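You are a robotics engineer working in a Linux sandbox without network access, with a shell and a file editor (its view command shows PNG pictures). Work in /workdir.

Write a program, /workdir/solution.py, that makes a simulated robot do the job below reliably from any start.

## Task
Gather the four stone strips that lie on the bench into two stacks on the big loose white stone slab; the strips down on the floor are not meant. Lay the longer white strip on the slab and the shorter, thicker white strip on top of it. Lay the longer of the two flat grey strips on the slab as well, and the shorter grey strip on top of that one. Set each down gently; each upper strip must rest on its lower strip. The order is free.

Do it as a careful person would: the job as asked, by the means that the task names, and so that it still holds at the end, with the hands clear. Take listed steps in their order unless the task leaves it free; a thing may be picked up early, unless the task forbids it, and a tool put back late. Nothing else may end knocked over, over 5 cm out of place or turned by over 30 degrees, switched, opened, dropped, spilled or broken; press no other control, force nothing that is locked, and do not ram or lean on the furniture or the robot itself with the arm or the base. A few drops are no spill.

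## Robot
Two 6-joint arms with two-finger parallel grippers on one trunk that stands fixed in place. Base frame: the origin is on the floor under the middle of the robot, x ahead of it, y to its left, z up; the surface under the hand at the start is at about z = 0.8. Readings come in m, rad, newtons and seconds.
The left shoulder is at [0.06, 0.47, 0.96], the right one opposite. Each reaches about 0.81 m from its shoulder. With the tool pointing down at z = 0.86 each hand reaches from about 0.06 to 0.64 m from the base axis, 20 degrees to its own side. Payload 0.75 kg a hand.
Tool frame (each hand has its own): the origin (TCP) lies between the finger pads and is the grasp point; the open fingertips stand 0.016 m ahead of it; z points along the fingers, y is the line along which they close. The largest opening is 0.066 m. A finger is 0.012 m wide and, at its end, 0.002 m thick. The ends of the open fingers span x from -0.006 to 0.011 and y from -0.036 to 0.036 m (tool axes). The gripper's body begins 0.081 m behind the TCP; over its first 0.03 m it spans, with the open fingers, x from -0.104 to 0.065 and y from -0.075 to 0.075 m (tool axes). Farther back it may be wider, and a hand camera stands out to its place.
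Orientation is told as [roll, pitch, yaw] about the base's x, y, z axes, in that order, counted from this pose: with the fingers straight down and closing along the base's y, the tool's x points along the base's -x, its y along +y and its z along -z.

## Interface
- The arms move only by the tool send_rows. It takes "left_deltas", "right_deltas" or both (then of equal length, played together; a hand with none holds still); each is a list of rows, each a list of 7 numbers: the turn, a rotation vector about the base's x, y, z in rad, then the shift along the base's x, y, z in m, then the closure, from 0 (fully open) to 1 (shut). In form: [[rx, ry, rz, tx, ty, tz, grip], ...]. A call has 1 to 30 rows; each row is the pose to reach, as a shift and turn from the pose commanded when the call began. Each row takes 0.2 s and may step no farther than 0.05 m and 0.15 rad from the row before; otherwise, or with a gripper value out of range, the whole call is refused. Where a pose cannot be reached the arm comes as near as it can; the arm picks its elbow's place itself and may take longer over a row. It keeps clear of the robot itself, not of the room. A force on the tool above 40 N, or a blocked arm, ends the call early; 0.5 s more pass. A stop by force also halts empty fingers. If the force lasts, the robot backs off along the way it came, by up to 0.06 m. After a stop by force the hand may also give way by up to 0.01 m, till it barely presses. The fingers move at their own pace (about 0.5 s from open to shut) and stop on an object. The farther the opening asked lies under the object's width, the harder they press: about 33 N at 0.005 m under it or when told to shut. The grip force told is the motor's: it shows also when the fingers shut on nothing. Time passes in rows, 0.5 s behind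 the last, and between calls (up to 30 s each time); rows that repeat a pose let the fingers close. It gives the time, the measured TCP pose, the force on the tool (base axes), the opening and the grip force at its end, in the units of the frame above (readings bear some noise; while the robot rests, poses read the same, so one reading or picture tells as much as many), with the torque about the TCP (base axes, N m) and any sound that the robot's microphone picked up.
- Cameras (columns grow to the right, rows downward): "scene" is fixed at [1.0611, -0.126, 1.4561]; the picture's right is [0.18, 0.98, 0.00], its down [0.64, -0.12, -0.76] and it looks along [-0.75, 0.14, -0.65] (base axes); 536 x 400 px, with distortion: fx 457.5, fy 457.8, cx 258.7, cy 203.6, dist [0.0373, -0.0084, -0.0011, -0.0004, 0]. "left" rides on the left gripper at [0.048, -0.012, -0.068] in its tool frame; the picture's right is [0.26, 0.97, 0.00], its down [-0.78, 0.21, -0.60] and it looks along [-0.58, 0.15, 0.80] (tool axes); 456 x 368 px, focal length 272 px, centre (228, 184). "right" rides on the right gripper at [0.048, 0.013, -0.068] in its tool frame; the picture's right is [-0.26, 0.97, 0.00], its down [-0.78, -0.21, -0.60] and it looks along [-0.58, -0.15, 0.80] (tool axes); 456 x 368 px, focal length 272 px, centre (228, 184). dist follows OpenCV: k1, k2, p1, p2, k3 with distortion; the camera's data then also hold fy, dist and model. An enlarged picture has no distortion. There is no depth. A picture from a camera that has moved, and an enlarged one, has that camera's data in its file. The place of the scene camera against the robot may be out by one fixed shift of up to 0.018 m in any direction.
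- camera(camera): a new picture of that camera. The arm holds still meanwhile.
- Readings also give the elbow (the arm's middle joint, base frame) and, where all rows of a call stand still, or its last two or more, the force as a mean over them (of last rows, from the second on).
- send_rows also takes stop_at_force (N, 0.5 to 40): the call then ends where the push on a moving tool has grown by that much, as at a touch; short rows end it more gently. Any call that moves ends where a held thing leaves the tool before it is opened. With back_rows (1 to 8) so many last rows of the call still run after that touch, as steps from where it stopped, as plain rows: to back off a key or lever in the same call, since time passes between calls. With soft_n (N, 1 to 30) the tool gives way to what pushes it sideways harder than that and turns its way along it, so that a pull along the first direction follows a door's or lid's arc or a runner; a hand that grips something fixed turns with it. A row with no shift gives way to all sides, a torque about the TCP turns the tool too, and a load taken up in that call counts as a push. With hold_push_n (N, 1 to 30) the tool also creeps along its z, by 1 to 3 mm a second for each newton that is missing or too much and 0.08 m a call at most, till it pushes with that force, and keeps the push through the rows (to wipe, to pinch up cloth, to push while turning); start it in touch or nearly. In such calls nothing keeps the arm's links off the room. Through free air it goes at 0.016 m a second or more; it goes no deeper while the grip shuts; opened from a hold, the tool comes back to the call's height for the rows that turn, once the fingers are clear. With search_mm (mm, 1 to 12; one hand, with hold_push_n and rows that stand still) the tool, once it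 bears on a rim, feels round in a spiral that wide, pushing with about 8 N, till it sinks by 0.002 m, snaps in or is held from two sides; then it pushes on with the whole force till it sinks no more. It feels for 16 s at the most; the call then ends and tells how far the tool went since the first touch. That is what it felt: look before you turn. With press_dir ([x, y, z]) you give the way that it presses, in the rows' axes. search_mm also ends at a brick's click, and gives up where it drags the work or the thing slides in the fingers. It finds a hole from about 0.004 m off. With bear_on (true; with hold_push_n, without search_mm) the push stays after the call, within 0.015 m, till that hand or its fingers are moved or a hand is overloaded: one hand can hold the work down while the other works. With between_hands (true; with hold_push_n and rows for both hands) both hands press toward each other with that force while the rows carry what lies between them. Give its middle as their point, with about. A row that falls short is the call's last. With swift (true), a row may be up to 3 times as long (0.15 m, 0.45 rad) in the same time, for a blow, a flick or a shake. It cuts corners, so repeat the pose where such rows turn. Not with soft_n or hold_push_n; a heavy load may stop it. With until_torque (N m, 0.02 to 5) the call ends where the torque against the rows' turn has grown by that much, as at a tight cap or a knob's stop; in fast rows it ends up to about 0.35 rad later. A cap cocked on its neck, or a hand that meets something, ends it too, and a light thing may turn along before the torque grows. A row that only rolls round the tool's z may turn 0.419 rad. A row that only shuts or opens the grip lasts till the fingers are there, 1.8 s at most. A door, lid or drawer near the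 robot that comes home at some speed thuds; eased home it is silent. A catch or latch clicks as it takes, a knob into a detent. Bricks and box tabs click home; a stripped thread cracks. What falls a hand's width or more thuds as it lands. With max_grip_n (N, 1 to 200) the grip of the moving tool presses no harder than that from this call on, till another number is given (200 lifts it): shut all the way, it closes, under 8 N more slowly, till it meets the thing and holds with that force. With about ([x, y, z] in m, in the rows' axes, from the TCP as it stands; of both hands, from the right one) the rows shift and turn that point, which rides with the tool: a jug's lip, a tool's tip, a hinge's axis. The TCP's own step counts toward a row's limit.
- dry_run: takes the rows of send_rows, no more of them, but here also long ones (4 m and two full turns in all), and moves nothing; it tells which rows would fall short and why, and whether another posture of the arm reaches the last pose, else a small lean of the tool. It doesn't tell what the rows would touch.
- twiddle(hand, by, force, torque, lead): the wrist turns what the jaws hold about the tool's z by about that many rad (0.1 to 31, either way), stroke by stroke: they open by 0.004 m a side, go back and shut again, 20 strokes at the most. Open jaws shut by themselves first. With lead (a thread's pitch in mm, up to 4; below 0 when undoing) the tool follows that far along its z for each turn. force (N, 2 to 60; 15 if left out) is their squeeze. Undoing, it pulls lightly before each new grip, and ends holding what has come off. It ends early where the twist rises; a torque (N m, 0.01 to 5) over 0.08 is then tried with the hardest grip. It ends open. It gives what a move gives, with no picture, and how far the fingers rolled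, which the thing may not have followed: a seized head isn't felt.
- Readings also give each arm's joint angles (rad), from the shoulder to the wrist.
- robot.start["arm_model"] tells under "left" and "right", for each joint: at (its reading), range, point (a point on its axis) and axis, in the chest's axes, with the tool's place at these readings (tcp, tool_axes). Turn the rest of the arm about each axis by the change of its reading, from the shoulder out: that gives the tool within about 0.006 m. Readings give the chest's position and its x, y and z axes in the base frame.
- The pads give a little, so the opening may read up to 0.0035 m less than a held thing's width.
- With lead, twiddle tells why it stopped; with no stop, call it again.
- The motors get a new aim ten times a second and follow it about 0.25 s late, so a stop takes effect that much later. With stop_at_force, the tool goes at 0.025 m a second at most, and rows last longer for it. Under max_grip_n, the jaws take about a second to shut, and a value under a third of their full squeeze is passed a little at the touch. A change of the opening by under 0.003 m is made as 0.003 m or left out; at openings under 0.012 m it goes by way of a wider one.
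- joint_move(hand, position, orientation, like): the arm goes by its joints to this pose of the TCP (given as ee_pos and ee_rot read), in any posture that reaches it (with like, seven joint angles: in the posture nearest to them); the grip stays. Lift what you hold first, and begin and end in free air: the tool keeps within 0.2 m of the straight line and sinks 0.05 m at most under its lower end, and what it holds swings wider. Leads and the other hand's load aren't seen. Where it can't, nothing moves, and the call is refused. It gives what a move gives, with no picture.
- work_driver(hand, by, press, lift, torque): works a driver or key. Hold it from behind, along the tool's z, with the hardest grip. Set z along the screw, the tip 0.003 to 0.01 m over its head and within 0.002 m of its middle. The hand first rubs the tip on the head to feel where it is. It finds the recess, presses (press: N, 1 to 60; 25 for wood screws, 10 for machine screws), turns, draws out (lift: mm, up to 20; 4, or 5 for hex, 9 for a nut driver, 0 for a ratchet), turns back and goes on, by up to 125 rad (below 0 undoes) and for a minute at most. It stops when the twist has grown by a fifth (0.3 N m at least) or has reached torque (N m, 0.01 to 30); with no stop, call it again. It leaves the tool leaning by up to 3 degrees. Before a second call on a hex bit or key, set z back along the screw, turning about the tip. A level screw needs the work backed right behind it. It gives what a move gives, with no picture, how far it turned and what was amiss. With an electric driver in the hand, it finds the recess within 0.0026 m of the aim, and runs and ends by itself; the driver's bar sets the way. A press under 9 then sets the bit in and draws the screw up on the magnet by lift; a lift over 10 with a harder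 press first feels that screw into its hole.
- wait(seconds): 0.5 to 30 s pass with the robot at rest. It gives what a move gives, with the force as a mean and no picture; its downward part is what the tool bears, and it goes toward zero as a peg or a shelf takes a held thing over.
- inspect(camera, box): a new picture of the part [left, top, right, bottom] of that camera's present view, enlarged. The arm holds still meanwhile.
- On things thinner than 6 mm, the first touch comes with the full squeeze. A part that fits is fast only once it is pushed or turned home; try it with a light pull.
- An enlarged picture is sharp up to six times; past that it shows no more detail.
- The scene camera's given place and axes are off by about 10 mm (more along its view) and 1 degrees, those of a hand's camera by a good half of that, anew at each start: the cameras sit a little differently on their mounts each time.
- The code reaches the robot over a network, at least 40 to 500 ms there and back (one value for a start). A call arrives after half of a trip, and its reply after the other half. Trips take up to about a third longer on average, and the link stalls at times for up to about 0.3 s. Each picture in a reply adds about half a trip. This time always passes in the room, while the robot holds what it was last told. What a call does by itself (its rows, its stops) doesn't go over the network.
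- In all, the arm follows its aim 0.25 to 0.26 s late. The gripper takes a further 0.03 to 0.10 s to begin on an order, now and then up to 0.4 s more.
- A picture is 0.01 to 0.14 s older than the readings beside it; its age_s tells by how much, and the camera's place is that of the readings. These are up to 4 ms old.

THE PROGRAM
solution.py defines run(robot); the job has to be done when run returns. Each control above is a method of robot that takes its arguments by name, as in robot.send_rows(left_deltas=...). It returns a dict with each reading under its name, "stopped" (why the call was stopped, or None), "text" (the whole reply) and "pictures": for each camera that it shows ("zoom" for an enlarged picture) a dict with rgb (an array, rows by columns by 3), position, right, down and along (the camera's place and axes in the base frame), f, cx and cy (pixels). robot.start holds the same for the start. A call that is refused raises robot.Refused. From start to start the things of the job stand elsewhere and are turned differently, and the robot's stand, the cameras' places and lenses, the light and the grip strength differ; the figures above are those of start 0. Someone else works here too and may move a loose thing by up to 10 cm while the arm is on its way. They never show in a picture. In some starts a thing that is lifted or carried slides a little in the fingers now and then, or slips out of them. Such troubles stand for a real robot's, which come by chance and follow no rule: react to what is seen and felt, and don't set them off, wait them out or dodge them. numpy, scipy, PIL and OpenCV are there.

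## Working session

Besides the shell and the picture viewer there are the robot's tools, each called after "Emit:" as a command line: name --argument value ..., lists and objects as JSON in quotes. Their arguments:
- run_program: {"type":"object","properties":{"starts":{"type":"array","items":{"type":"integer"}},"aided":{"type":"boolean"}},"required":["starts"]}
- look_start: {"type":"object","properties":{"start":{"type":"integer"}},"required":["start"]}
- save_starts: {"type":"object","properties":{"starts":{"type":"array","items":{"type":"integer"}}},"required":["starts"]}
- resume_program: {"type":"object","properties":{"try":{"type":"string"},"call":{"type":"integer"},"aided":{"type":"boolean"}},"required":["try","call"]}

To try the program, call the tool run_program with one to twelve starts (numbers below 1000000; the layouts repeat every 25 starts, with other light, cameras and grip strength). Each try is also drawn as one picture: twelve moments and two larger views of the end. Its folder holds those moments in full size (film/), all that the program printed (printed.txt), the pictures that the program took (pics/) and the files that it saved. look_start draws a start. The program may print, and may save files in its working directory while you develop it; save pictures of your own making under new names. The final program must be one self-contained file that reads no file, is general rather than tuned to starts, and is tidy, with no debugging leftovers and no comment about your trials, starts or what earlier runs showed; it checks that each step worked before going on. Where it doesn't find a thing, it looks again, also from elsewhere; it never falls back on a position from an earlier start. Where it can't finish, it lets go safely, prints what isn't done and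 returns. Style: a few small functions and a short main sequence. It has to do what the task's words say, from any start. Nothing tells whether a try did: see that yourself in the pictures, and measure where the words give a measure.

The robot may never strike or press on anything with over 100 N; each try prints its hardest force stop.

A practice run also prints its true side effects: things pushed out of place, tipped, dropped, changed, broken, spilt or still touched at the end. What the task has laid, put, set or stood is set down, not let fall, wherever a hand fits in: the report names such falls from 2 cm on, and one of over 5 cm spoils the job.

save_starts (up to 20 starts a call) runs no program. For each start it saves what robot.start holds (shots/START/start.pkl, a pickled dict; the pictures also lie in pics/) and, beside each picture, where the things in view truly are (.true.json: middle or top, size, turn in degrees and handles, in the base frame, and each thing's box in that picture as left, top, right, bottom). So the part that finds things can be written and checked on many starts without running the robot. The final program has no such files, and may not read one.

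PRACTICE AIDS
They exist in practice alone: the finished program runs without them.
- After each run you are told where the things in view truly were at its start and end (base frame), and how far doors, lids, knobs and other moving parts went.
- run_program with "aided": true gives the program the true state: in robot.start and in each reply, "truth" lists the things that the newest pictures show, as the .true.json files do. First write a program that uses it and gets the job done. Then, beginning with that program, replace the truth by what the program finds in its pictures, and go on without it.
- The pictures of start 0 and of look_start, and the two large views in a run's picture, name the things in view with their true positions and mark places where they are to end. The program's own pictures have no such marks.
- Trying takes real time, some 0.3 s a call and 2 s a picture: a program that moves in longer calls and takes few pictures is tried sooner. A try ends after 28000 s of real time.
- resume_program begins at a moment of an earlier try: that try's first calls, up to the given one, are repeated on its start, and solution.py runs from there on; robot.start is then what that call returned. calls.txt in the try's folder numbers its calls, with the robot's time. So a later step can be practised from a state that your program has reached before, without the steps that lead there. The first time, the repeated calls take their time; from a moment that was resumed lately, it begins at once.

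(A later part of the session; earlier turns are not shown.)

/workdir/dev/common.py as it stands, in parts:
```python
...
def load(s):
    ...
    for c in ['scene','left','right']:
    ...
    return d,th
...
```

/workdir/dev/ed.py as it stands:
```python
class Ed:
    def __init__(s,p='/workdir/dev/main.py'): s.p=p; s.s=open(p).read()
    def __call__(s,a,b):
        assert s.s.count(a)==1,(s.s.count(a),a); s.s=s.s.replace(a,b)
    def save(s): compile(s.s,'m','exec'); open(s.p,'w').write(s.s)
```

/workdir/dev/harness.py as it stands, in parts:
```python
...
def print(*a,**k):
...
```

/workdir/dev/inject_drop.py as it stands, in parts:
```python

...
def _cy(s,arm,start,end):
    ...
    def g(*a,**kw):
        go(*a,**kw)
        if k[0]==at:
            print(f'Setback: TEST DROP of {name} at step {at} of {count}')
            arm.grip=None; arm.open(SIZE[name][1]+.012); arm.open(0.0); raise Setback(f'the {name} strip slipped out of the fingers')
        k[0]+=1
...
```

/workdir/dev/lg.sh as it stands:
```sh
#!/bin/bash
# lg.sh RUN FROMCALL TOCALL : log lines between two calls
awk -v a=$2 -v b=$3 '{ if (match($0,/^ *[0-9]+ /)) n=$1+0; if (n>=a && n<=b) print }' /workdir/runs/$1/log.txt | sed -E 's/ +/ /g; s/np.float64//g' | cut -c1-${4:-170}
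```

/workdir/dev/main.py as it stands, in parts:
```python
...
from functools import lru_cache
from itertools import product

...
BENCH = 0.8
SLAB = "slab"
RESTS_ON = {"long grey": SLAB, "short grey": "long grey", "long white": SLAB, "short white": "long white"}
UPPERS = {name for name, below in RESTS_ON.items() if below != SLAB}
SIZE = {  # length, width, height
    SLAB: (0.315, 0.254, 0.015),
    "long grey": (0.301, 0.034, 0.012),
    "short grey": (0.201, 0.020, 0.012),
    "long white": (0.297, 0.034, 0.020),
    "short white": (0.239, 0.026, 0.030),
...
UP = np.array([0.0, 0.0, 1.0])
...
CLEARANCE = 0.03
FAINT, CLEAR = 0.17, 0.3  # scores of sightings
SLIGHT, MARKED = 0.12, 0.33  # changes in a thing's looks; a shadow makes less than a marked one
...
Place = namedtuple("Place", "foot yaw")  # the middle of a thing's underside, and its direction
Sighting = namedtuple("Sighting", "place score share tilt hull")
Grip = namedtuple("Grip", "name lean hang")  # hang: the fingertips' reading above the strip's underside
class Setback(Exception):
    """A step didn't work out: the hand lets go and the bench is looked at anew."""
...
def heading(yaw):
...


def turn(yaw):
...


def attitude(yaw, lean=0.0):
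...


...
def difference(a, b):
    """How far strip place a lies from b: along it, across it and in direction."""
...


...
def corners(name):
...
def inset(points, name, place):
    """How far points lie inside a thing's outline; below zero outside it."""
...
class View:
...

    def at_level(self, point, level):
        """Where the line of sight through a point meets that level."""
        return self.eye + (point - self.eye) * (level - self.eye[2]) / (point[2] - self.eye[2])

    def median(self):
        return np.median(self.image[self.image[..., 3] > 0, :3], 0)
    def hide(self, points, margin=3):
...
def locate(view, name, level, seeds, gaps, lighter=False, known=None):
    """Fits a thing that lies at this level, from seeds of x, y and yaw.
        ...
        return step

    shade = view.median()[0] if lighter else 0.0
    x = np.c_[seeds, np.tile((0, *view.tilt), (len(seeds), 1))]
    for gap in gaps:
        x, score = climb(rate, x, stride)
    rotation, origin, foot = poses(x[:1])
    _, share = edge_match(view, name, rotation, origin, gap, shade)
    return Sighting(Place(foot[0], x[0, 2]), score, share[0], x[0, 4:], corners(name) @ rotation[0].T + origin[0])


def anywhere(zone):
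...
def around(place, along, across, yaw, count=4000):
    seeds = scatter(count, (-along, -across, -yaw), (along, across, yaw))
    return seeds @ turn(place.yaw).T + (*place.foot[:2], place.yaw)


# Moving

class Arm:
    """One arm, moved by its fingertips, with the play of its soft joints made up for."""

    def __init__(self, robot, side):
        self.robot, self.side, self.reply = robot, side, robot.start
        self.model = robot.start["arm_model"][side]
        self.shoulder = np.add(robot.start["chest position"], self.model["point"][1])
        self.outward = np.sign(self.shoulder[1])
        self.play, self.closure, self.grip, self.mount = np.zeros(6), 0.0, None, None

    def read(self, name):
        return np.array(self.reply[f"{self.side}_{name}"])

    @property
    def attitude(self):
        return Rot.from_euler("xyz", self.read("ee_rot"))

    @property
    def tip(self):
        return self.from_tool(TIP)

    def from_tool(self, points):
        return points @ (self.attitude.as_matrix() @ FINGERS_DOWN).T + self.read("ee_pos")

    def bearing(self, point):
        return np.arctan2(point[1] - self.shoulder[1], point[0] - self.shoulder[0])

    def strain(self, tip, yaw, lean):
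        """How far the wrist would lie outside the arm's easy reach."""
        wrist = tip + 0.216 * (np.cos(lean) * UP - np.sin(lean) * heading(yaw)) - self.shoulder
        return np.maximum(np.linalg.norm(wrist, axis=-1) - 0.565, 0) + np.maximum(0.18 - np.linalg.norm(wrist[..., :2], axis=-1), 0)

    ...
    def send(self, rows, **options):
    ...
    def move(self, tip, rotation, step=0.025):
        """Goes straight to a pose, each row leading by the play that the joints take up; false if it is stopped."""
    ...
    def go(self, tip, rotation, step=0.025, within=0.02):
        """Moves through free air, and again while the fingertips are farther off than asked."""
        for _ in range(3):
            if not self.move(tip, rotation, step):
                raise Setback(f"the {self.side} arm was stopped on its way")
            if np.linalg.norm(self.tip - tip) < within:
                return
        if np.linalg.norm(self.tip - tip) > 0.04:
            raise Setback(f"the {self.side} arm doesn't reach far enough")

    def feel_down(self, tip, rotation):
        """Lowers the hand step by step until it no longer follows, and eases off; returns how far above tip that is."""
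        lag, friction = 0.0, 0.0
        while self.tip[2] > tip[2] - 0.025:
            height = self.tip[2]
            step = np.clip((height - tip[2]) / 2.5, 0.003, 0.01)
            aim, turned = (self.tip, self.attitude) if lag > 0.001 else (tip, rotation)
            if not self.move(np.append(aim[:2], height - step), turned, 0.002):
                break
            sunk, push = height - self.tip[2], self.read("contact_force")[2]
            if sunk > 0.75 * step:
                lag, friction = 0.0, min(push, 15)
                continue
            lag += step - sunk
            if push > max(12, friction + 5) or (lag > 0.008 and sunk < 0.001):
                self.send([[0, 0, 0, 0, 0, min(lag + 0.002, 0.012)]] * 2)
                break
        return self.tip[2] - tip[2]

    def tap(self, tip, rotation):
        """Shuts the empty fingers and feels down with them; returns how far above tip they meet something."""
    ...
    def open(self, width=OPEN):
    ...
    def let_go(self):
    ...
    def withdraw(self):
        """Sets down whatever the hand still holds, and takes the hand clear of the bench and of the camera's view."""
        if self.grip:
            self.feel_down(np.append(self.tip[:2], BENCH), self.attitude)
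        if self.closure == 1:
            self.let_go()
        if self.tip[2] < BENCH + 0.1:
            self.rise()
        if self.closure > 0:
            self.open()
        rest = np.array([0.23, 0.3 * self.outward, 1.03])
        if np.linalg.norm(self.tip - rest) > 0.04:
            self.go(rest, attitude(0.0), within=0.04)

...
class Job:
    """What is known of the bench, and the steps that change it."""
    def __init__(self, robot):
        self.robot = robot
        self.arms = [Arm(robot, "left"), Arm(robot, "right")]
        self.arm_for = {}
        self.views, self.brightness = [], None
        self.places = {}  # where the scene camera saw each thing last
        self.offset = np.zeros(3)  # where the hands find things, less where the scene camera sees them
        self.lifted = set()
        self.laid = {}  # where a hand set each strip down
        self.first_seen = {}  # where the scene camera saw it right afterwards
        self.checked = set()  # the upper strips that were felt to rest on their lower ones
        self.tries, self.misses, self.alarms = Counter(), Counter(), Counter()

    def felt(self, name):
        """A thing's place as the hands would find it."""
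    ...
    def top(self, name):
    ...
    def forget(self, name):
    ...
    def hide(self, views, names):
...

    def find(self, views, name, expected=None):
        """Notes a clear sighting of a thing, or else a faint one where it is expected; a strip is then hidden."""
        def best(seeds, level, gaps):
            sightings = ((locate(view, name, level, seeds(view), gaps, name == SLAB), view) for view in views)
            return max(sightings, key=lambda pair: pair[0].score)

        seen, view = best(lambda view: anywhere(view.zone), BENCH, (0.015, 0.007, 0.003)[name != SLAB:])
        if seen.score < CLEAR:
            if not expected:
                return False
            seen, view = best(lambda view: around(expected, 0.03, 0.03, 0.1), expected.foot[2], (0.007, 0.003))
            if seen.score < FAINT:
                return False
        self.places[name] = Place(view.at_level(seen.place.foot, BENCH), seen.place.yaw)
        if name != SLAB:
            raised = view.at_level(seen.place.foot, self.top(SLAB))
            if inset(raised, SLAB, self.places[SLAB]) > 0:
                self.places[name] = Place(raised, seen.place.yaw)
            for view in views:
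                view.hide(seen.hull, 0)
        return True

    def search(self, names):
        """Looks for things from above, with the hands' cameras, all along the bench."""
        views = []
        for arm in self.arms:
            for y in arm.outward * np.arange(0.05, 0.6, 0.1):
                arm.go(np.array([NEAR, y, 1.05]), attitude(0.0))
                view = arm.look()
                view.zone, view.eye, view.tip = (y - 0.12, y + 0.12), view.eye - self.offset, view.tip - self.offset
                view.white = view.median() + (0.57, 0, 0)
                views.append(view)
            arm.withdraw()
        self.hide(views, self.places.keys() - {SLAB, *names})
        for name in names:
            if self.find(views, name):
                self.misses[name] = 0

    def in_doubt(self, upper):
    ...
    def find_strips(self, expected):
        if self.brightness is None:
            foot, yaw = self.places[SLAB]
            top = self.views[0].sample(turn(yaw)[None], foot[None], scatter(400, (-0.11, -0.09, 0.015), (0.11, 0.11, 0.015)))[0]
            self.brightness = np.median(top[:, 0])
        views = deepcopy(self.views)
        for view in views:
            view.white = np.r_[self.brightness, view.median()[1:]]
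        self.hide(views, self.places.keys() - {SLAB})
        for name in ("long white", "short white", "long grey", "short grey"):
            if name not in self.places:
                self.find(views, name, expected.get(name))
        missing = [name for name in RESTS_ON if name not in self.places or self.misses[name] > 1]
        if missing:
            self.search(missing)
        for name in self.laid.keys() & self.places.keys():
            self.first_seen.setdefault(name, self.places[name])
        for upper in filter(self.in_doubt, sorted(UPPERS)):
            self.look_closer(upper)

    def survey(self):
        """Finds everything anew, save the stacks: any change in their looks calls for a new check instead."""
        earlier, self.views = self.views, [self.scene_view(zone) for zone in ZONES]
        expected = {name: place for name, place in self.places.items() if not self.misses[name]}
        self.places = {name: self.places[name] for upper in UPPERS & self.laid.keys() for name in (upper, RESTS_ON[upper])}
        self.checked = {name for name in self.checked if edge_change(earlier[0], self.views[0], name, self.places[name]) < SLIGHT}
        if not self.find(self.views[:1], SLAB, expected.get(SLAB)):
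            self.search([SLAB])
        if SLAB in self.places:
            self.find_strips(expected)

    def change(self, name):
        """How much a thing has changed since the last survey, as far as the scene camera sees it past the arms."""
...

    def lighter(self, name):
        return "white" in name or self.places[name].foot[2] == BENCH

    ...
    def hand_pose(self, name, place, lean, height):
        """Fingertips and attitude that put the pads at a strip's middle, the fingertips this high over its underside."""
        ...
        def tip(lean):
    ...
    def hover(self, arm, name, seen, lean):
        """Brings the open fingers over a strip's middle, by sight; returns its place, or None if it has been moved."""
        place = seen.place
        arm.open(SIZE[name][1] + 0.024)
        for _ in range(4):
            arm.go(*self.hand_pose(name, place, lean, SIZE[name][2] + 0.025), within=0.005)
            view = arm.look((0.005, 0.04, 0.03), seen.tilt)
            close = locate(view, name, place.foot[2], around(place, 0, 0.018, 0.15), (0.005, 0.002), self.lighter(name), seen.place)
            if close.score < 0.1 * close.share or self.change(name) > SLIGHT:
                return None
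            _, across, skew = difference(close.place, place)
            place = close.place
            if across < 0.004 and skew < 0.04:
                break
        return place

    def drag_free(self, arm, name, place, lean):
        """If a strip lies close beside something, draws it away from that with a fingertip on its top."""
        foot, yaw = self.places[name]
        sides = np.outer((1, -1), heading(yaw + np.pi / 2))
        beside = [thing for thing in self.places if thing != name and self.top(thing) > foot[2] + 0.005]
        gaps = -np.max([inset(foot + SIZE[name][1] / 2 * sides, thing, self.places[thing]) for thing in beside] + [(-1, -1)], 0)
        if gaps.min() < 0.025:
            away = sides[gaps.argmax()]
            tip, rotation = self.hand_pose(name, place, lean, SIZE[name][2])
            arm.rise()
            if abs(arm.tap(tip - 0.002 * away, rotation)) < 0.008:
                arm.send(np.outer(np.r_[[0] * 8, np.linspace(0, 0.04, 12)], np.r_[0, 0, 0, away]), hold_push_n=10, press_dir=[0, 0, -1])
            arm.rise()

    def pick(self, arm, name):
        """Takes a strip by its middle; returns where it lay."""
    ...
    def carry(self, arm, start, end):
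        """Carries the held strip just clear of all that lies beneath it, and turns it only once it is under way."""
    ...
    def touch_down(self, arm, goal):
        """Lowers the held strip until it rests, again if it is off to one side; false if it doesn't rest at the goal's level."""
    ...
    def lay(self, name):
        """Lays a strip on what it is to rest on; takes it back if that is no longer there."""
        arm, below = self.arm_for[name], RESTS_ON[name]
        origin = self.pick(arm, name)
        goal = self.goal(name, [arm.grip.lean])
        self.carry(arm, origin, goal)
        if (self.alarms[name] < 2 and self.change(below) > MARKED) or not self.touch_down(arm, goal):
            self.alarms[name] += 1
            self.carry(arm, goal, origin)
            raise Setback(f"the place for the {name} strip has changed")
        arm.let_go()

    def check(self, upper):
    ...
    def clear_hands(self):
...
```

```bash
cd /workdir; dev/lg.sh 019_start150 150 170 220; cd dev; python3 t21.py | tail -17
```

```text
150 left pick.feel_down tip [0.4471 0.2217 0.8351] yaw 6.1 err [ 1. -0. -0.] [ 0.2 0.8 -0.8] F [ 0.3 -0.1 6.7] w 0.058 
151 left pick.feel_down tip [0.4476 0.2221 0.8249] yaw 6.1 err [-2. -1. -2.] [ 0.7 1.2 -0.2] F [ 3.9 -1.9 6.8] w 0.058 
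152 left pick.feel_down tip [0.4467 0.2212 0.8132] yaw 6.2 err [-0. 2. 1.] [-0.2 0.3 -1.7] F [2.6 0.2 5.4] w 0.058 
153 left pick.feel_down tip [0.4465 0.2209 0.8072] yaw 6.2 err [-0. 2. 1.] [-0.4 0. -0.7] F [ 2.2 -1.3 6.2] w 0.058 
154 left pick.feel_down tip [0.4467 0.221 0.8034] yaw 6.2 err [-0. 1. 1.] [-0.2 0.1 -0.8] F [ 2.4 -1.5 5.7] w 0.058 
155 left pick.feel_down tip [0.4467 0.2208 0.8012] yaw 5.9 err [ 4. -1. -4.] [-0.2 -0. 0.8] F [ 2.7 -1.4 10.1] w 0.0576 
156 left pick.feel_down tip [0.447 0.2205 0.801 ] yaw 5.9 err [ 3. -5. -4.] [ 0.1 -0.3 2.8] F [-1.4 0. 15.4] w 0.0569 
 grip Grip(name='long white', lean=(0.17453292519943295), hang=(0.0011220509647402732)) offset [0.0039 0.0036 0. ] mount [0.0004 0.0016 0.0023]
 TRUTH long white [0.441, 0.219, 0.843] 6.0 tilt 1 [0.831, 0.856]
159 left carry.go tip [0.4461 0.2206 0.8341] yaw 5.9 err [13. 19. -2.] [-0.8 -0.3 -9. ] F [ -0.5 -0.1 -16.3] w 0.0338 
 TRUTH long white [0.444, 0.218, 0.855] 7.0 tilt 0 [0.844, 0.866]
160 left carry.go tip [0.4491 0.2198 0.8461] yaw 6.6 err [-0. -8. 7.] [ 2.2 -1.1 3. ] F [ 14. -10.9 -10.9] w 0.0338 
 TRUTH long white [0.439, 0.173, 0.859] 6.0 tilt 1 [0.848, 0.87]
161 left carry.go tip [0.4445 0.1754 0.8499] yaw 6.2 err [-8. -6. -1.] [-1.4 -0.1 3.8] F [-14.6 13.8 -4.5] w 0.0338 
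 TRUTH long white [0.44, 0.127, 0.855] 6.0 tilt 0 [0.844, 0.865]
162 left carry.go tip [0.4453 0.1291 0.8455] yaw 6.2 err [ 3. -0. -1.] [ 0.4 -1. -0.6] F [-15. 16.5 -4.1] w 0.0338 
 TRUTH long white [0.439, 0.082, 0.854] 7.0 tilt 0 [0.843, 0.865]
163 left carry.go tip [0.4444 0.0841 0.844 ] yaw 6.3 err [ 7. 1. -2.] [ 0.5 -0.8 -2.1] F [-17.5 19.5 -5. ] w 0.0338 
 TRUTH long white [0.439, 0.036, 0.847] 7.0 tilt 1 [0.835, 0.859]
164 left carry.go tip [0.4444 0.0385 0.842 ] yaw 6.2 err [14. 1. -6.] [ 1.5 -1. -4.1] F [-18.7 26.4 -6.4] w 0.0338 
 CHANGE slab 0.0 call 165
 TRUTH long white [0.436, 0.037, 0.841] 7.0 tilt 1 [0.83, 0.852]
166 left touch_down.go tip [0.4415 0.0386 0.8355] yaw 6.6 err [11. 12. 0.] [ -1.4 -1. -10.6] F [ 17.2 -21.8 -6.1] w 0.0338 
167 left touch_down.go tip [0.4413 0.0386 0.8357] yaw 7.0 err [10. 12. 7.] [ -1.6 -0.9 -10.4] F [ 21.4 -28.1 -8.2] w 0.0338 
168 left touch_down.go tip [0.4414 0.0389 0.8354] yaw 7.0 err [10. 12. 7.] [ -1.5 -0.6 -10.7] F [-1.9 2.8 -3.3] w 0.0338 stopped in row 3 (left hand): the force on the tool passed its limit at 40 N (the readings are from
Setback: the left arm was stopped on its way.
 TRUTH long white [0.434, 0.038, 0.825] 8.0 tilt 0 [0.815, 0.835]
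169 left withdraw.feel_down tip [0.4408 0.0407 0.8252] yaw 7.0 err [7. 2. 1.] [-0.6 1.7 -0.2] F [ 10.1 -13.5 13.5] w 0.0338 
170 left withdraw.feel_down tip [0.4422 0.0389 0.8248] yaw 7.1 err [-4. -6. 1.] [ 0.8 -0.1 9.6] F [ 3.5 -3.4 19.1] w 0.0338 
020_start158 L: dmax 0.484 Fmax 22 F*lever 3.7 stops 0
0.44 83 elbow 1.69 [16. 19. 23.]
0.45 112 elbow 1.64 [17. 19. 21.]
0.46 75 elbow 1.59 [16. 20. 23.]
0.47 152 elbow 1.53 [18. 21. 25.]
0.48 124 elbow 1.48 [19. 21. 24.]
0.49 89 elbow 1.43 [19. 22. 24.]
0.50 124 elbow 1.36 [20. 23. 27.]
0.51 81 elbow 1.3 [21. 25. 27.]
0.52 108 elbow 1.24 [22. 25. 29.]
0.53 101 elbow 1.17 [23. 26. 29.]
0.54 108 elbow 1.1 [23. 27. 30.]
0.55 153 elbow 1.02 [25. 28. 35.]
0.56 187 elbow 0.93 [26. 31. 36.]
0.57 27 elbow 0.87 [26. 29. 39.]
0.58 10 elbow 0.74 [28. 32. 32.]
0.59 1 elbow 0.55 [35. 35. 35.]
```

```bash
cd /workdir; cat runs/019_start161/printed.txt; grep -n "passed its limit" runs/019_start161/log.txt | cut -c1-200; python3 - <<'E'
import pickle,numpy as np
np.set_printoptions(suppress=True,linewidth=220,precision=4)
L,F=pickle.load(open('runs/019_start161/log.pkl','rb'))
for i,(n,w,kw,r) in enumerate(L):
    if r.get('stopped'):
        for j in range(i-6,i+2):
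            n,w,kw,r=L[j]
            if n!='send_rows': continue
            s='left' if 'left_deltas' in kw else 'right'
            print(j+1,s,w,np.array(kw[s+'_deltas'][-1])[3:],np.array(r[s+'_ee_pos']),r[s+'_contact_force'],r[s+'_grip_width'],(r['stopped'] or '')[:90])
        print()
E
cat dev/t22.py
```

```text
121 Setback: the long white strip slipped out of the fingers.
156 Setback: the left arm was stopped on its way.
224 Setback: the short white strip slipped out of the fingers.
247 Setback: the fingers didn't shut on the short white strip.
170:156 left carry.go                     tip [0.4043 0.023  0.8267] yaw 12.8 err [28. 22.  2.] [ -2.9   4.9 -19.8] F [ 1.  -0.8 -0.9] w 0.0338 stopped in row 3 (left hand): the force on the tool pass
115 left pick.feel_down.move [ 0.0019  0.0021 -0.0108  0.1212] [0.4074 0.2559 0.8294] [1.0, -1.8, 6.1] 0.058 
116 left pick.feel_down.move [-0.0006 -0.003  -0.0052  0.1212] [0.4076 0.2556 0.8225] [-2.5, 2.1, 5.2] 0.058 
117 left pick.feel_down.move [-0.0007 -0.0006 -0.0052  0.1212] [0.4074 0.2548 0.8185] [2.3, -0.7, 5.0] 0.058 
118 left pick.feel_down.move [-0.0001 -0.     -0.004   0.1212] [0.4072 0.2546 0.8175] [3.4, -2.1, 17.1] 0.0585 
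119 left pick.feel_down [0.     0.     0.004  0.1212] [0.407  0.2547 0.8175] [5.1, -3.2, 10.0] 0.0581 
120 left pick.open [0. 0. 0. 1.] [0.407  0.2571 0.8172] [4.1, 0.0, 10.1] 0.0338 
121 left carry.go.move [ 0.0083 -0.0084  0.0619  1.    ] [0.4112 0.25   0.8625] [0.2, -0.1, 1.2] 0.0 stopped in row 5 (left hand): the held thing left the tool; the commanded pose is now the 
122 left withdraw.let_go.open [0.    0.    0.    0.697] [0.4112 0.25   0.8624] [-0.7, 0.4, 0.3] 0.02 

150 left carry.go.move [-0.0027 -0.0473 -0.0085  1.    ] [0.4112 0.2054 0.864 ] [-11.1, 10.8, -3.8] 0.0338 
151 left carry.go.move [-0.0018 -0.0462 -0.0015  1.    ] [0.4092 0.1589 0.8616] [-10.7, 11.8, -4.4] 0.0338 
152 left carry.go.move [-0.0023 -0.0476 -0.0006  1.    ] [0.4074 0.1111 0.858 ] [-11.1, 14.7, -3.9] 0.0338 
153 left carry.go.move [-0.002  -0.0472 -0.0006  1.    ] [0.4062 0.064  0.857 ] [-12.1, 18.5, -4.1] 0.0338 
154 left carry.go.move [-0.0021 -0.0471 -0.0006  1.    ] [0.4057 0.0158 0.8542] [-15.5, 23.3, -4.3] 0.0338 
155 left carry.go.move [0.0031 0.0023 0.0134 1.    ] [0.4061 0.0154 0.8544] [9.9, -15.6, -3.9] 0.0338 
156 left carry.go.move [0.0012 0.0028 0.0084 1.    ] [0.4048 0.0226 0.843 ] [1.0, -0.8, -0.9] 0.0338 stopped in row 3 (left hand): the force on the tool passed its limit at 40 N (the readings
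157 left withdraw.feel_down.move [-0.0022  0.0032 -0.0235  1.    ] [0.4046 0.0239 0.8348] [7.4, -10.6, 15.1] 0.0337 

218 left pick.feel_down.move [-0.0007 -0.0017 -0.0088  0.2424] [0.3018 0.4165 0.8261] [1.2, 1.1, 7.5] 0.0497 
219 left pick.feel_down.move [ 0.0031  0.0016 -0.0043  0.2424] [0.302  0.4163 0.8209] [-6.1, -0.3, 5.4] 0.0497 
220 left pick.feel_down.move [ 0.0017  0.0007 -0.0036  0.2424] [0.3034 0.417  0.8183] [-6.1, 0.5, 15.3] 0.0502 
221 left pick.feel_down.move [-0.0048 -0.0016 -0.0046  0.2424] [0.3037 0.4171 0.8182] [-0.2, 6.5, 32.9] 0.0504 
222 left pick.feel_down [0.     0.     0.0049 0.2424] [0.303  0.4172 0.8182] [3.5, 1.6, 6.3] 0.0495 
223 left pick.open [0. 0. 0. 1.] [0.298  0.416  0.8172] [-1.3, 1.4, 10.4] 0.0257 
224 left carry.go.move [ 0.0151 -0.0005  0.0556  1.    ] [0.3109 0.4163 0.865 ] [-1.1, -0.7, 1.4] 0.0 stopped in row 5 (left hand): the held thing left the tool; the commanded pose is now the 
225 left withdraw.let_go.open [0.    0.    0.    0.697] [0.3109 0.4163 0.865 ] [1.5, -1.5, -1.1] 0.02 

241 left pick.feel_down.move [ 0.0005 -0.0003 -0.0118  0.2424] [0.3194 0.4187 0.8455] [1.7, 1.8, 7.4] 0.0499 
242 left pick.feel_down.move [-0.0003  0.0005 -0.0123  0.2424] [0.3192 0.4197 0.8327] [1.9, 2.0, 8.2] 0.0499 
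243 left pick.feel_down.move [-0.0001  0.0004 -0.0094  0.2424] [0.319  0.4197 0.8227] [-0.5, 1.1, 6.2] 0.0499 
244 left pick.feel_down.move [ 0.0001  0.0004 -0.0064  0.2424] [0.3183 0.4199 0.8182] [-3.0, 0.5, 12.4] 0.0499 
245 left pick.feel_down.move [ 0.0011 -0.0002 -0.0043  0.2424] [0.3191 0.4201 0.8181] [-11.0, 6.8, 37.3] 0.0511 
246 left pick.feel_down [0.     0.     0.0049 0.2424] [0.3187 0.4202 0.8179] [-4.2, 4.4, 16.7] 0.0504 
247 left pick.open [0. 0. 0. 1.] [0.3149 0.4185 0.8178] [-0.1, 0.0, -0.3] 0.0344 stopped in row 1 (left hand): the force on the tool passed its limit at 61 N (the readings
248 left withdraw.let_go.open [0.     0.     0.     0.1758] [0.3161 0.4195 0.8183] [-1.0, 0.4, 0.8] 0.0544 

# vertical force at the end of feel_down, after easing off and after the next call
import pickle,glob,numpy as np,sys
out=[]
for d in sorted(glob.glob('../runs/0*')):
    if not int(d[8:11])>=int(sys.argv[1]) : continue
    try: L,F=pickle.load(open(d+'/log.pkl','rb'))
    except FileNotFoundError: continue
    for i,(n,w,kw,r) in enumerate(L):
        if n=='send_rows' and w.endswith('feel_down'):
            s='left' if 'left_deltas' in kw else 'right'; f=lambda j:L[j][3][s+'_contact_force'][2]; p=np.array(r[s+'_ee_pos'])
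            out.append((w.split('.')[0],d[8:],i+1,round(float(np.hypot(p[0]-.06,abs(p[1])-.47)),2),f(i-2),f(i-1),round(kw[s+'_deltas'][0][5]*1e3),f(i),f(i+1),L[i+1][3]['stopped'] is not None))
for k in('pick','touch_down','check'):
    A=[o for o in out if o[0]==k]; print(k,len(A),'touch',np.percentile([a[5] for a in A],(10,50,90,100)),'eased',np.percentile([a[7] for a in A],(10,50,90,100)),'next',np.percentile([a[8] for a in A],(10,50,90,100)))
    for a in sorted(A,key=lambda a:-max(a[5],a[8]))[:7]: print('   ',*a)
```

```bash
cd /workdir/dev; python3 t22.py 19; cat > t23.py <<'E'
# difference between felt and laid at first sight, from the logs
import re,glob,numpy as np
out=[]
for d in sorted(glob.glob('../runs/019*'))+sorted(glob.glob('../runs/012*')):
    try: T=open(d+'/log.txt').read().split('=== PICK ')[1:]
    except FileNotFoundError: continue
    for t in T:
        name=t.split('\n')[0]
        if not name.startswith('long'): continue
        o=re.search(r'offset \[(.*?)\]',t); td=re.findall(r'touch_down.feel_down +tip \[(.*?)\] yaw (\S+)',t); s=re.search(r'SURVEY.*?\n(?:.*\n)*? +'+name+r' +\[(.*?)\] (\S+)',t)
        if o and td and s and 'Setback' not in t:
            e=np.array(s[1].split(),float)+np.array(o[1].split(),float)-np.array(td[-1][0].split(),float); y=float(td[-1][1]); c,sn=np.cos(np.radians(y)),np.sin(np.radians(y))
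            out.append((e[0]*c+e[1]*sn,-e[0]*sn+e[1]*c,(float(s[2])-y+90)%180-90)); 
            if abs(out[-1][1])>.015 or abs(out[-1][0])>.025 or abs(out[-1][2])>5: print(d,name,np.round(out[-1],3))
print(len(out),np.percentile(np.abs(out),(50,90,100),axis=0))
E
python3 t23.py
```

```text
pick 89 touch [13.74 17.4  22.68 37.3 ] eased [ 2.18  6.9  11.72 18.1 ] next [-7.54  5.7  11.02 14.7 ]
    pick 019_start161 246 0.26 12.4 37.3 5 16.7 -0.3 True
    pick 019_start161 222 0.25 15.3 32.9 5 6.3 10.4 False
    pick 019_start151 166 0.24 19.5 31.8 5 10.9 6.9 False
    pick 019_start161 270 0.26 4.9 27.0 5 4.6 6.4 False
    pick 019_start152 458 0.26 16.3 26.4 5 4.9 2.8 False
    pick 019_start155 168 0.32 18.4 26.0 5 17.5 14.0 False
    pick 019_start151 67 0.3 12.3 25.8 5 13.2 8.9 False
touch_down 45 touch [12.78 14.6  16.92 22.9 ] eased [0.  3.2 6.7 8.9] next [-0.42  1.5   4.4   8.5 ]
    touch_down 019_start151 41 0.55 18.1 22.9 9 7.3 1.5 False
    touch_down 019_start153 86 0.54 13.3 18.6 11 5.3 6.4 False
    touch_down 019_start161 76 0.47 3.8 18.1 7 5.8 0.4 False
    touch_down 019_start154 83 0.49 10.2 17.2 7 7.8 3.7 False
    touch_down 019_start152 347 0.53 10.3 17.0 10 3.2 1.6 False
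    touch_down 019_start154 204 0.54 10.8 16.8 10 -0.4 3.0 False
    touch_down 019_start161 292 0.57 6.8 16.6 10 0.2 3.7 False
check 22 touch [13.75 17.65 21.16 23.4 ] eased [ 3.5   5.6  11.17 11.9 ] next [-9.17 -8.55 -7.52 -7.  ]
    check 019_start155 203 0.51 20.0 23.4 11 7.8 -8.0 False
    check 019_start156 233 0.53 18.8 22.8 8 11.9 -7.8 False
    check 019_start155 105 0.53 12.8 21.2 11 4.4 -8.6 False
    check 019_start152 495 0.52 16.5 20.8 8 8.8 -9.3 False
    check 019_start150 132 0.53 15.6 18.7 11 2.9 -8.7 False
    check 019_start161 91 0.47 3.4 18.5 5 11.2 -8.0 False
    check 019_start154 102 0.49 11.1 18.4 8 5.8 -7.4 False
../runs/019_start157 long white [-0.27   0.223 81.   ]
23 [[5.05916705e-03 3.90773407e-03 1.70000000e+00]
 [1.33534746e-02 1.44920205e-02 3.36000000e+00]
 [2.69832846e-01 2.22831518e-01 8.10000000e+01]]
```

```bash
cd /workdir/dev; cmp main.py main_v7.py && echo unchanged; cat > e8.py <<'E'
from ed import Ed
rep=Ed()
rep("from itertools import product","from itertools import permutations, product")
rep("axis=-1) - 0.565, 0)","axis=-1) - 0.545, 0)")
rep('''        for _ in range(3):
            if not self.move(tip, rotation, step):
                raise Setback(f"the {self.side} arm was stopped on its way")
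            if np.linalg.norm(self.tip - tip) < within:
                return
        if np.linalg.norm(self.tip - tip) > 0.04:
            raise Setback(f"the {self.side} arm doesn't reach far enough")
''','''        for _ in range(3):
            if not self.move(tip, rotation, step) or np.linalg.norm(self.tip - tip) < within:
                break
        if np.linalg.norm(self.tip - tip) > 0.035:
            raise Setback(f"the {self.side} arm didn't get to where it was sent")
''')
rep("self.go(rest, attitude(0.0), within=0.04)","self.go(rest, attitude(0.0), within=0.03)")
rep('''                self.send([[0, 0, 0, 0, 0, min(lag + 0.002, 0.012)]] * 2)
                break
        return self.tip[2] - tip[2]
''','''                self.ease_off(min(lag + 0.002, 0.012))
                break
        return self.tip[2] - tip[2]

    def ease_off(self, lag):
        for rise in (lag, 0.002, 0.002):
            self.send([[0, 0, 0, 0, 0, rise]] * 2)
            if self.read("contact_force")[2] < 9:
                break
''')
# joint finding
rep('Sighting = namedtuple("Sighting", "place score share tilt hull")','Sighting = namedtuple("Sighting", "place score share tilt hull eye")')
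rep('''    def at_level(self, point, level):
        """Where the line of sight through a point meets that level."""
        return self.eye + (point - self.eye) * (level - self.eye[2]) / (point[2] - self.eye[2])

''','')
rep("corners(name) @ rotation[0].T + origin[0])","corners(name) @ rotation[0].T + origin[0], view.eye)")
rep('''    return seeds @ turn(place.yaw).T + (*place.foot[:2], place.yaw)
''','''    return seeds @ turn(place.yaw).T + (*place.foot[:2], place.yaw)


def at_level(seen, level):
    """Where a sighted thing is if it lies at this level."""
    foot, yaw = seen.place
    return Place(seen.eye + (foot - seen.eye) * (level - seen.eye[2]) / (foot[2] - seen.eye[2]), yaw)


def sight(views, name, expected):
    """The best clear sighting of a thing, or else a faint one where it is expected, or None."""
    def best(seeds, level, gaps):
        return max((locate(view, name, level, seeds(view), gaps, name == SLAB) for view in views), key=lambda s: s.score)

    seen = best(lambda view: anywhere(view.zone), BENCH, (0.015, 0.007, 0.003)[name != SLAB:])
    if seen.score < CLEAR and expected:
        seen = best(lambda view: around(expected, 0.03, 0.03, 0.1), expected.foot[2], (0.007, 0.003))
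    return seen if seen.score > (FAINT if expected else CLEAR) else None


def sight_alike(views, names, expected):
    """Sights things that look alike, each hiding what it covers from the next, in the order that fits best."""
    def in_turn(order):
        covered, found = deepcopy(views), {}
        for name in order:
            if seen := sight(covered, name, expected.get(name)):
                found[name] = seen
                for view in covered:
                    view.hide(seen.hull, 0)
        return found

    return max(map(in_turn, permutations(names)), key=lambda found: sum(seen.score for seen in found.values()))
''')
a=rep.s.index("    def find(self, views, name, expected=None):"); b=rep.s.index("    def search(self, names):")
rep.s=rep.s[:a]+'''    def find(self, views, names, expected):
        """Notes where these things are seen, a strip on the bench or on the slab; returns those that are."""
        found = {}
        for kind in (SLAB, "white", "grey"):
            found.update(sight_alike(views, [name for name in names if name.endswith(kind)], expected))
        for name, seen in found.items():
            self.places[name] = at_level(seen, BENCH)
            if name != SLAB and inset(at_level(seen, self.top(SLAB)).foot, SLAB, self.places[SLAB]) > 0:
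                self.places[name] = at_level(seen, self.top(SLAB))
        return found

'''+rep.s[b:]
rep('''        for name in names:
            if self.find(views, name):
                self.misses[name] = 0
''','''        for name in self.find(views, names, {}):
            self.misses[name] = 0
''')
rep('''        for name in ("long white", "short white", "long grey", "short grey"):
            if name not in self.places:
                self.find(views, name, expected.get(name))
''','''        self.find(views, [name for name in RESTS_ON if name not in self.places], expected)
''')
rep('''        for name in self.laid.keys() & self.places.keys():
            self.first_seen.setdefault(name, self.places[name])
''','''        for name in (self.laid.keys() & self.places.keys()) - self.first_seen.keys():
            if name in UPPERS or (difference(self.felt(name), self.laid[name]) < (0.05, 0.035, 0.15)).all():
                self.first_seen[name] = self.places[name]
            else:
                del self.laid[name]
''')
rep("if not self.find(self.views[:1], SLAB, expected.get(SLAB)):","if not self.find(self.views[:1], [SLAB], expected):")
rep('''    def lighter(self, name):''','''    def heed(self, doubt):
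        """Whether a doubt that a picture raises is to stop the work; from the third time on, touch decides instead."""
        self.doubts[doubt] += 1
        return self.doubts[doubt] < 3

    def lighter(self, name):''')
rep("self.tries, self.misses, self.alarms = ","self.tries, self.misses, self.doubts = ")
rep('''            if close.score < 0.1 * close.share or self.change(name) > SLIGHT:
                return None
''','''            lost = close.score < 0.1 * close.share
            if (lost or self.change(name) > SLIGHT) and self.heed(f"{name} moved"):
                return None
            if lost:
                break
''')
rep("if abs(arm.tap(tip - 0.002 * away, rotation)) < 0.008:","if -0.008 < arm.tap(tip - 0.002 * away, rotation) < 0.02:")
rep('''        for _ in range(3):
            arm.go(tip + CLEARANCE * UP, rotation, 0.01, within=0.008)
''','''        for again in range(3):
            if again:
                arm.go(tip + CLEARANCE * UP, rotation, 0.01, within=0.008)
''')
rep('''        if (self.alarms[name] < 2 and self.change(below) > MARKED) or not self.touch_down(arm, goal):
            self.alarms[name] += 1
            self.carry(arm, goal, origin)
            raise Setback(f"the place for the {name} strip has changed")
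        arm.let_go()
''','''        moved = self.change(below) > MARKED and self.heed(f"{name}'s seat moved")
        if moved or not self.touch_down(arm, goal):
            self.carry(arm, goal, origin)
            if not moved and name in UPPERS:
                self.forget(below)
            raise Setback(f"the place for the {name} strip has changed")
        arm.let_go()
''')
rep.save()
E
python3 e8.py && sed -n '/def find_strips/,/def survey/p' main.py; cat t14.py; cat offline.py
```

```text
unchanged
    def find_strips(self, expected):
        if self.brightness is None:
            foot, yaw = self.places[SLAB]
            top = self.views[0].sample(turn(yaw)[None], foot[None], scatter(400, (-0.11, -0.09, 0.015), (0.11, 0.11, 0.015)))[0]
            self.brightness = np.median(top[:, 0])
        views = deepcopy(self.views)
        for view in views:
            view.white = np.r_[self.brightness, view.median()[1:]]
        self.hide(views, self.places.keys() - {SLAB})
        self.find(views, [name for name in RESTS_ON if name not in self.places], expected)
        missing = [name for name in RESTS_ON if name not in self.places or self.misses[name] > 1]
        if missing:
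            self.search(missing)
        for name in (self.laid.keys() & self.places.keys()) - self.first_seen.keys():
            if name in UPPERS or (difference(self.felt(name), self.laid[name]) < (0.05, 0.035, 0.15)).all():
                self.first_seen[name] = self.places[name]
            else:
                del self.laid[name]
        for upper in filter(self.in_doubt, sorted(UPPERS)):
            self.look_closer(upper)

    def survey(self):
# first survey on all saved sets: true scores and best false scores
from offline import *
from main import *
import main as M,sys
from multiprocessing import Pool
cv2.setNumThreads(1)
def one(k):
    R,J=job(k); rec=[]; loc=M.locate
    def l(view,name,*a,**kw):
        r=loc(view,name,*a,**kw); rec.append((name,r,view)); return r
    M.locate=l; J.search=lambda names:None
    try:
        J.survey(); out={}
        if SLAB not in J.places: return k,None
        t=R.truth['slab']; off=J.places[SLAB].foot-(*t['centre'][:2],.8)
        views=[v for n,r,v in rec[1:4]]
        for n in RESTS_ON:
            best=max((r for m,r,v in rec if m==n),key=lambda r:r.score); t=R.truth.get(n)
            d=difference(best.place,Place(np.append(t['centre'][:2],.8)+off,np.radians(t['yaw']))) if t else np.full(3,np.nan)
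            out[n]=dict(score=best.score,share=best.share,d=d)
        for n in RESTS_ON:
            f=max((loc(v,n,BENCH,anywhere(v.zone),(.007,.003)) for v in views),key=lambda r:r.score); out[n]['false']=f.score; out[n]['fplace']=tuple(f.place)
        return k,out
    finally: M.locate=loc
if __name__=='__main__':
    with Pool(2) as p: D=dict(p.map(one,REAL+SHOTS,1))
    pickle.dump(D,open('t14.pkl','wb'))
import pickle,json,glob,os,numpy as np,cv2,main as M
np.set_printoptions(suppress=True,linewidth=220,precision=3)
N={.297:'long white',.239:'short white',.301:'long grey',.201:'short grey',.315:'slab'}
def truth(things): return {N[t['size'][0]]:t for t in things if 'stone' in t['name'] and t.get('size') and t['size'][0] in N}
class Shot:
    "zooms made from the start picture"
    def __init__(s,n):
        s.start=pickle.load(open(f'/workdir/shots/{n}/start.pkl','rb')); s.truth=truth(json.load(open(f'/workdir/shots/{n}/pics/000_scene.true.json'))['things'])
    def inspect(s,camera,box):
        p=s.start['pictures']['scene']; K=np.array([[p['f'],0,p['cx']],[0,p['fy'],p['cy']],[0,0,1]])
        l,t,r,b=box; z=min(536/(r-l),396/(b-t)); f=p['f']*z; cx=268-((l+r)/2-p['cx'])*z; cy=198-((t+b)/2-p['cy'])*z
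        m=cv2.initUndistortRectifyMap(K,p['dist'],None,np.array([[f,0,cx],[0,f,cy],[0,0,1]]),(536,396),cv2.CV_32FC1)
        return {'pictures':{'zoom':dict(p,f=f,cx=cx,cy=cy,rgb=cv2.remap(p['rgb'],*m,cv2.INTER_CUBIC))}}
class Real:
    "zooms as the robot gave them"
    def __init__(s,run):
        d=f'/workdir/runs/{run}'
        if os.path.exists(d+'/survey.pkl'): s.start,L=pickle.load(open(d+'/survey.pkl','rb'))
        else:
            n=run.split('start')[1]; L=[(a,c,r) for a,b,c,r in pickle.load(open(d+'/log.pkl','rb'))[0]]; s.start=dict(L[0][2]); s.start.update(pickle.load(open('/workdir/shots/0/start.pkl','rb')))
            j=json.load(open(d+'/pics/000_scene.json')) if os.path.exists(d+'/pics/000_scene.json') else None
        s.z=[r for n,kw,r in L if n=='inspect'][:3]; s.i=0; s.truth={}
        for r in s.z: s.truth.update(truth(r['truth']))
        first=[n for n,kw,r in L].index('inspect'); s.after=[r for n,kw,r in L[:first] if 'left_ee_rot' in r][-1]
    def inspect(s,camera,box): s.i+=1; return s.z[(s.i-1)%3]
def job(k):
    R=Shot(k) if str(k).isdigit() else Real(k); J=M.Job(R)
    if hasattr(R,'after'):
        for a in J.arms: a.reply=R.after
    return R,J
SHOTS=sorted(int(d) for d in os.listdir('/workdir/shots'))
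REAL=[d.split('/')[-1] for d in sorted(glob.glob('/workdir/runs/012*'))]+[f'011_start{s}' for s in(25,26,28,29,30)]+[f'010_start{s}' for s in(9,11,12,14,15,17,18)]+[f'009_start{s}' for s in(3,4,5,6,7,8)]+[f'008_start{s}' for s in(1,10,13,19)]+[f'007_start{s}' for s in(0,2,16)]
REAL+=[d.split('/')[-1] for d in sorted(glob.glob('/workdir/runs/017*'))]
class Tape:
    "plays recorded replies in their order"
    Refused=RuntimeError
    def __init__(s,run):
        s.start,s.L=pickle.load(open(f'/workdir/runs/{run}/survey.pkl','rb')); s.i=0; s.truth={}
        for n,kw,r in s.L: s.truth.update(truth(r.get('truth') or []))
    def __getattr__(s,n):
        def f(**kw):
            m,_,r=s.L[s.i]; assert m==n,(m,n); s.i+=1; return r
        return f
```

```bash
cd /workdir/dev; cat > e9.py <<'E'
from ed import Ed
rep=Ed()
a=rep.s.index("    def find(self, views, names, expected):"); b=rep.s.index("    def search(self, names):")
rep.s=rep.s[:a]+'''    def find(self, views, names, expected):
        """Notes where these things are seen, a strip on the bench or on the slab; returns those that are."""
        found = {}
        for kind in (SLAB, "white", "grey"):
            alike, views = sight_alike(views, [name for name in names if name.endswith(kind)], expected)
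            found.update(alike)
        for name, seen in found.items():
            self.places[name] = at_level(seen, BENCH)
            if name != SLAB and inset(at_level(seen, self.top(SLAB)).foot, SLAB, self.places[SLAB]) > 0:
                self.places[name] = at_level(seen, self.top(SLAB))
        return found

'''+rep.s[b:]
rep('''    """Sights things that look alike, each hiding what it covers from the next, in the order that fits best."""''',
'''    """Sights things that look alike one by one, in the order that fits best; also returns the views with them hidden."""''')
rep('''        return found

    return max(map(in_turn, permutations(names)), key=lambda found: sum(seen.score for seen in found.values()))''',
'''        return found, covered

    return max(map(in_turn, permutations(names)), key=lambda result: sum(seen.score for seen in result[0].values()))''')
rep("                self.forget(below)\n","                del self.laid[below], self.first_seen[below]\n")
# righting
rep("self.play, self.closure, self.grip, self.mount = np.zeros(6), 0.0, None, None",
    "self.play, self.closure, self.grip, self.mount = np.zeros(6), 0.0, None, None\n        self.lost_at = None  # where a strip last left the fingers by mishap")
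rep("name, self.grip = self.grip.name, None","name, self.grip, self.lost_at = self.grip.name, None, self.tip")
rep("        self.lifted = set()\n","        self.homes = {}  # where a hand first took each strip up\n")
rep("upper not in self.lifted","upper not in self.homes")
rep("        self.lifted.add(name)\n","        self.homes.setdefault(name, place)\n")
rep('''    def lay(self, name):''','''    def stand_up(self, arm, name, place):
        """Sets a strip that has rolled onto its side down where there is room, and tips it back with a fingertip."""
        _, width, height = SIZE[name]
        side = np.sign((arm.lost_at - place.foot) @ heading(place.yaw + np.pi / 2))
        foot, yaw = self.homes[name]
        back, lean = side * heading(yaw + np.pi / 2), arm.grip.lean
        spot = Place(foot - 0.02 * back, yaw)
        self.carry(arm, place, spot)
        arm.feel_down(*self.hand_pose(name, spot, lean, arm.grip.hang))
        arm.let_go()
        edge = np.append(arm.tip[:2], BENCH + width) + (height / 2 - 0.004) * back
        arm.rise()
        arm.tap(edge, attitude(yaw, lean))
        arm.send(np.c_[np.zeros((12, 3)), np.linspace(-0.008 * UP, 0.045 * back - 0.022 * UP, 12)])
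        arm.lost_at = edge + 0.1 * back
        arm.rise()

    def lay(self, name):''')
rep('''        origin = self.pick(arm, name)
''','''        origin = self.pick(arm, name)
        if arm.lost_at is not None and np.abs(SIZE[name][1:] - arm.read("grip_width")).argmin() == 1:
            self.stand_up(arm, name, origin)
            raise Setback(f"the {name} strip lay on its side")
''')
rep.save()
E
python3 e9.py
sed -i 's/arm.grip=None; arm.open(SIZE/arm.grip=None; arm.lost_at=arm.tip; arm.open(SIZE/' inject_drop.py
cat > x_topple.py <<'E'
def _run(robot):
    J=Job(robot); J.clear_hands(); J.search=lambda n:None; J.survey(); arm=J.arms[0]; name='short white'
    J.arm_for={name:arm,'long white':arm}; J.offset=np.array([.022,-.003,0]); arm.lost_at=np.array([.465,.178,.87])
    J.homes[name]=Place(np.array([.5357,.3435,.8]),np.radians(-11.7))
    J.laid['long white']=Place(np.array([.416,.104,.815]),np.radians(30)); J.first_seen['long white']=J.places['long white']
    for k in range(2):
        try: J.lay(name)
        except Setback as e: print(f'Setback: {e}')
        J.clear_hands(); J.survey()
        if name in J.laid: break
E
cat main.py harness.py x_topple.py resume.py > ../solution.py
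```

```text
(no output)
```

Emit:
resume_program --try "019_start158" --call 187 --aided true

```text
start 158: the program ran to its end; ended at 497 s after 120 calls; force stops 0; side effects: none; picture: runs/021_start158/film.png
truly, at the start (base frame, m): stone strip middle [0.492, 0.25, 0.81], turned 174.0 degrees; white stone slab middle [0.421, 0.04, 0.807], turned 7.0 degrees; stone strip middle [0.531, 0.345, 0.815], turned -14.0 degrees; broken stone strip middle [0.489, -0.192, 0.806], turned 9.0 degrees; broken stone strip middle [0.391, -0.343, 0.806], turned -41.0 degrees; spanner middle [0.715, 0.15, 0.804], turned 94.0 degrees
truly, at the end (base frame, m): stone strip middle [0.422, 0.104, 0.825], turned -152.0 degrees; white stone slab middle [0.421, 0.04, 0.807], turned 7.0 degrees; stone strip middle [0.539, 0.341, 0.815], turned -15.0 degrees; broken stone strip middle [0.398, -0.012, 0.821], turned 27.0 degrees; broken stone strip middle [0.408, -0.004, 0.833], turned 26.0 degrees; rubber stamp middle [0.5, -0.49, 0.839], turned 90.0 degrees
truly, parts that move: bench scale tare button slides from 0 (shut) to 2 (open) mm: -0 at the start, -0 to -0 on the way, -0 at the end
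55 Setback: the short white strip lay on its side
112 Setback: the short white strip lay on its side
```

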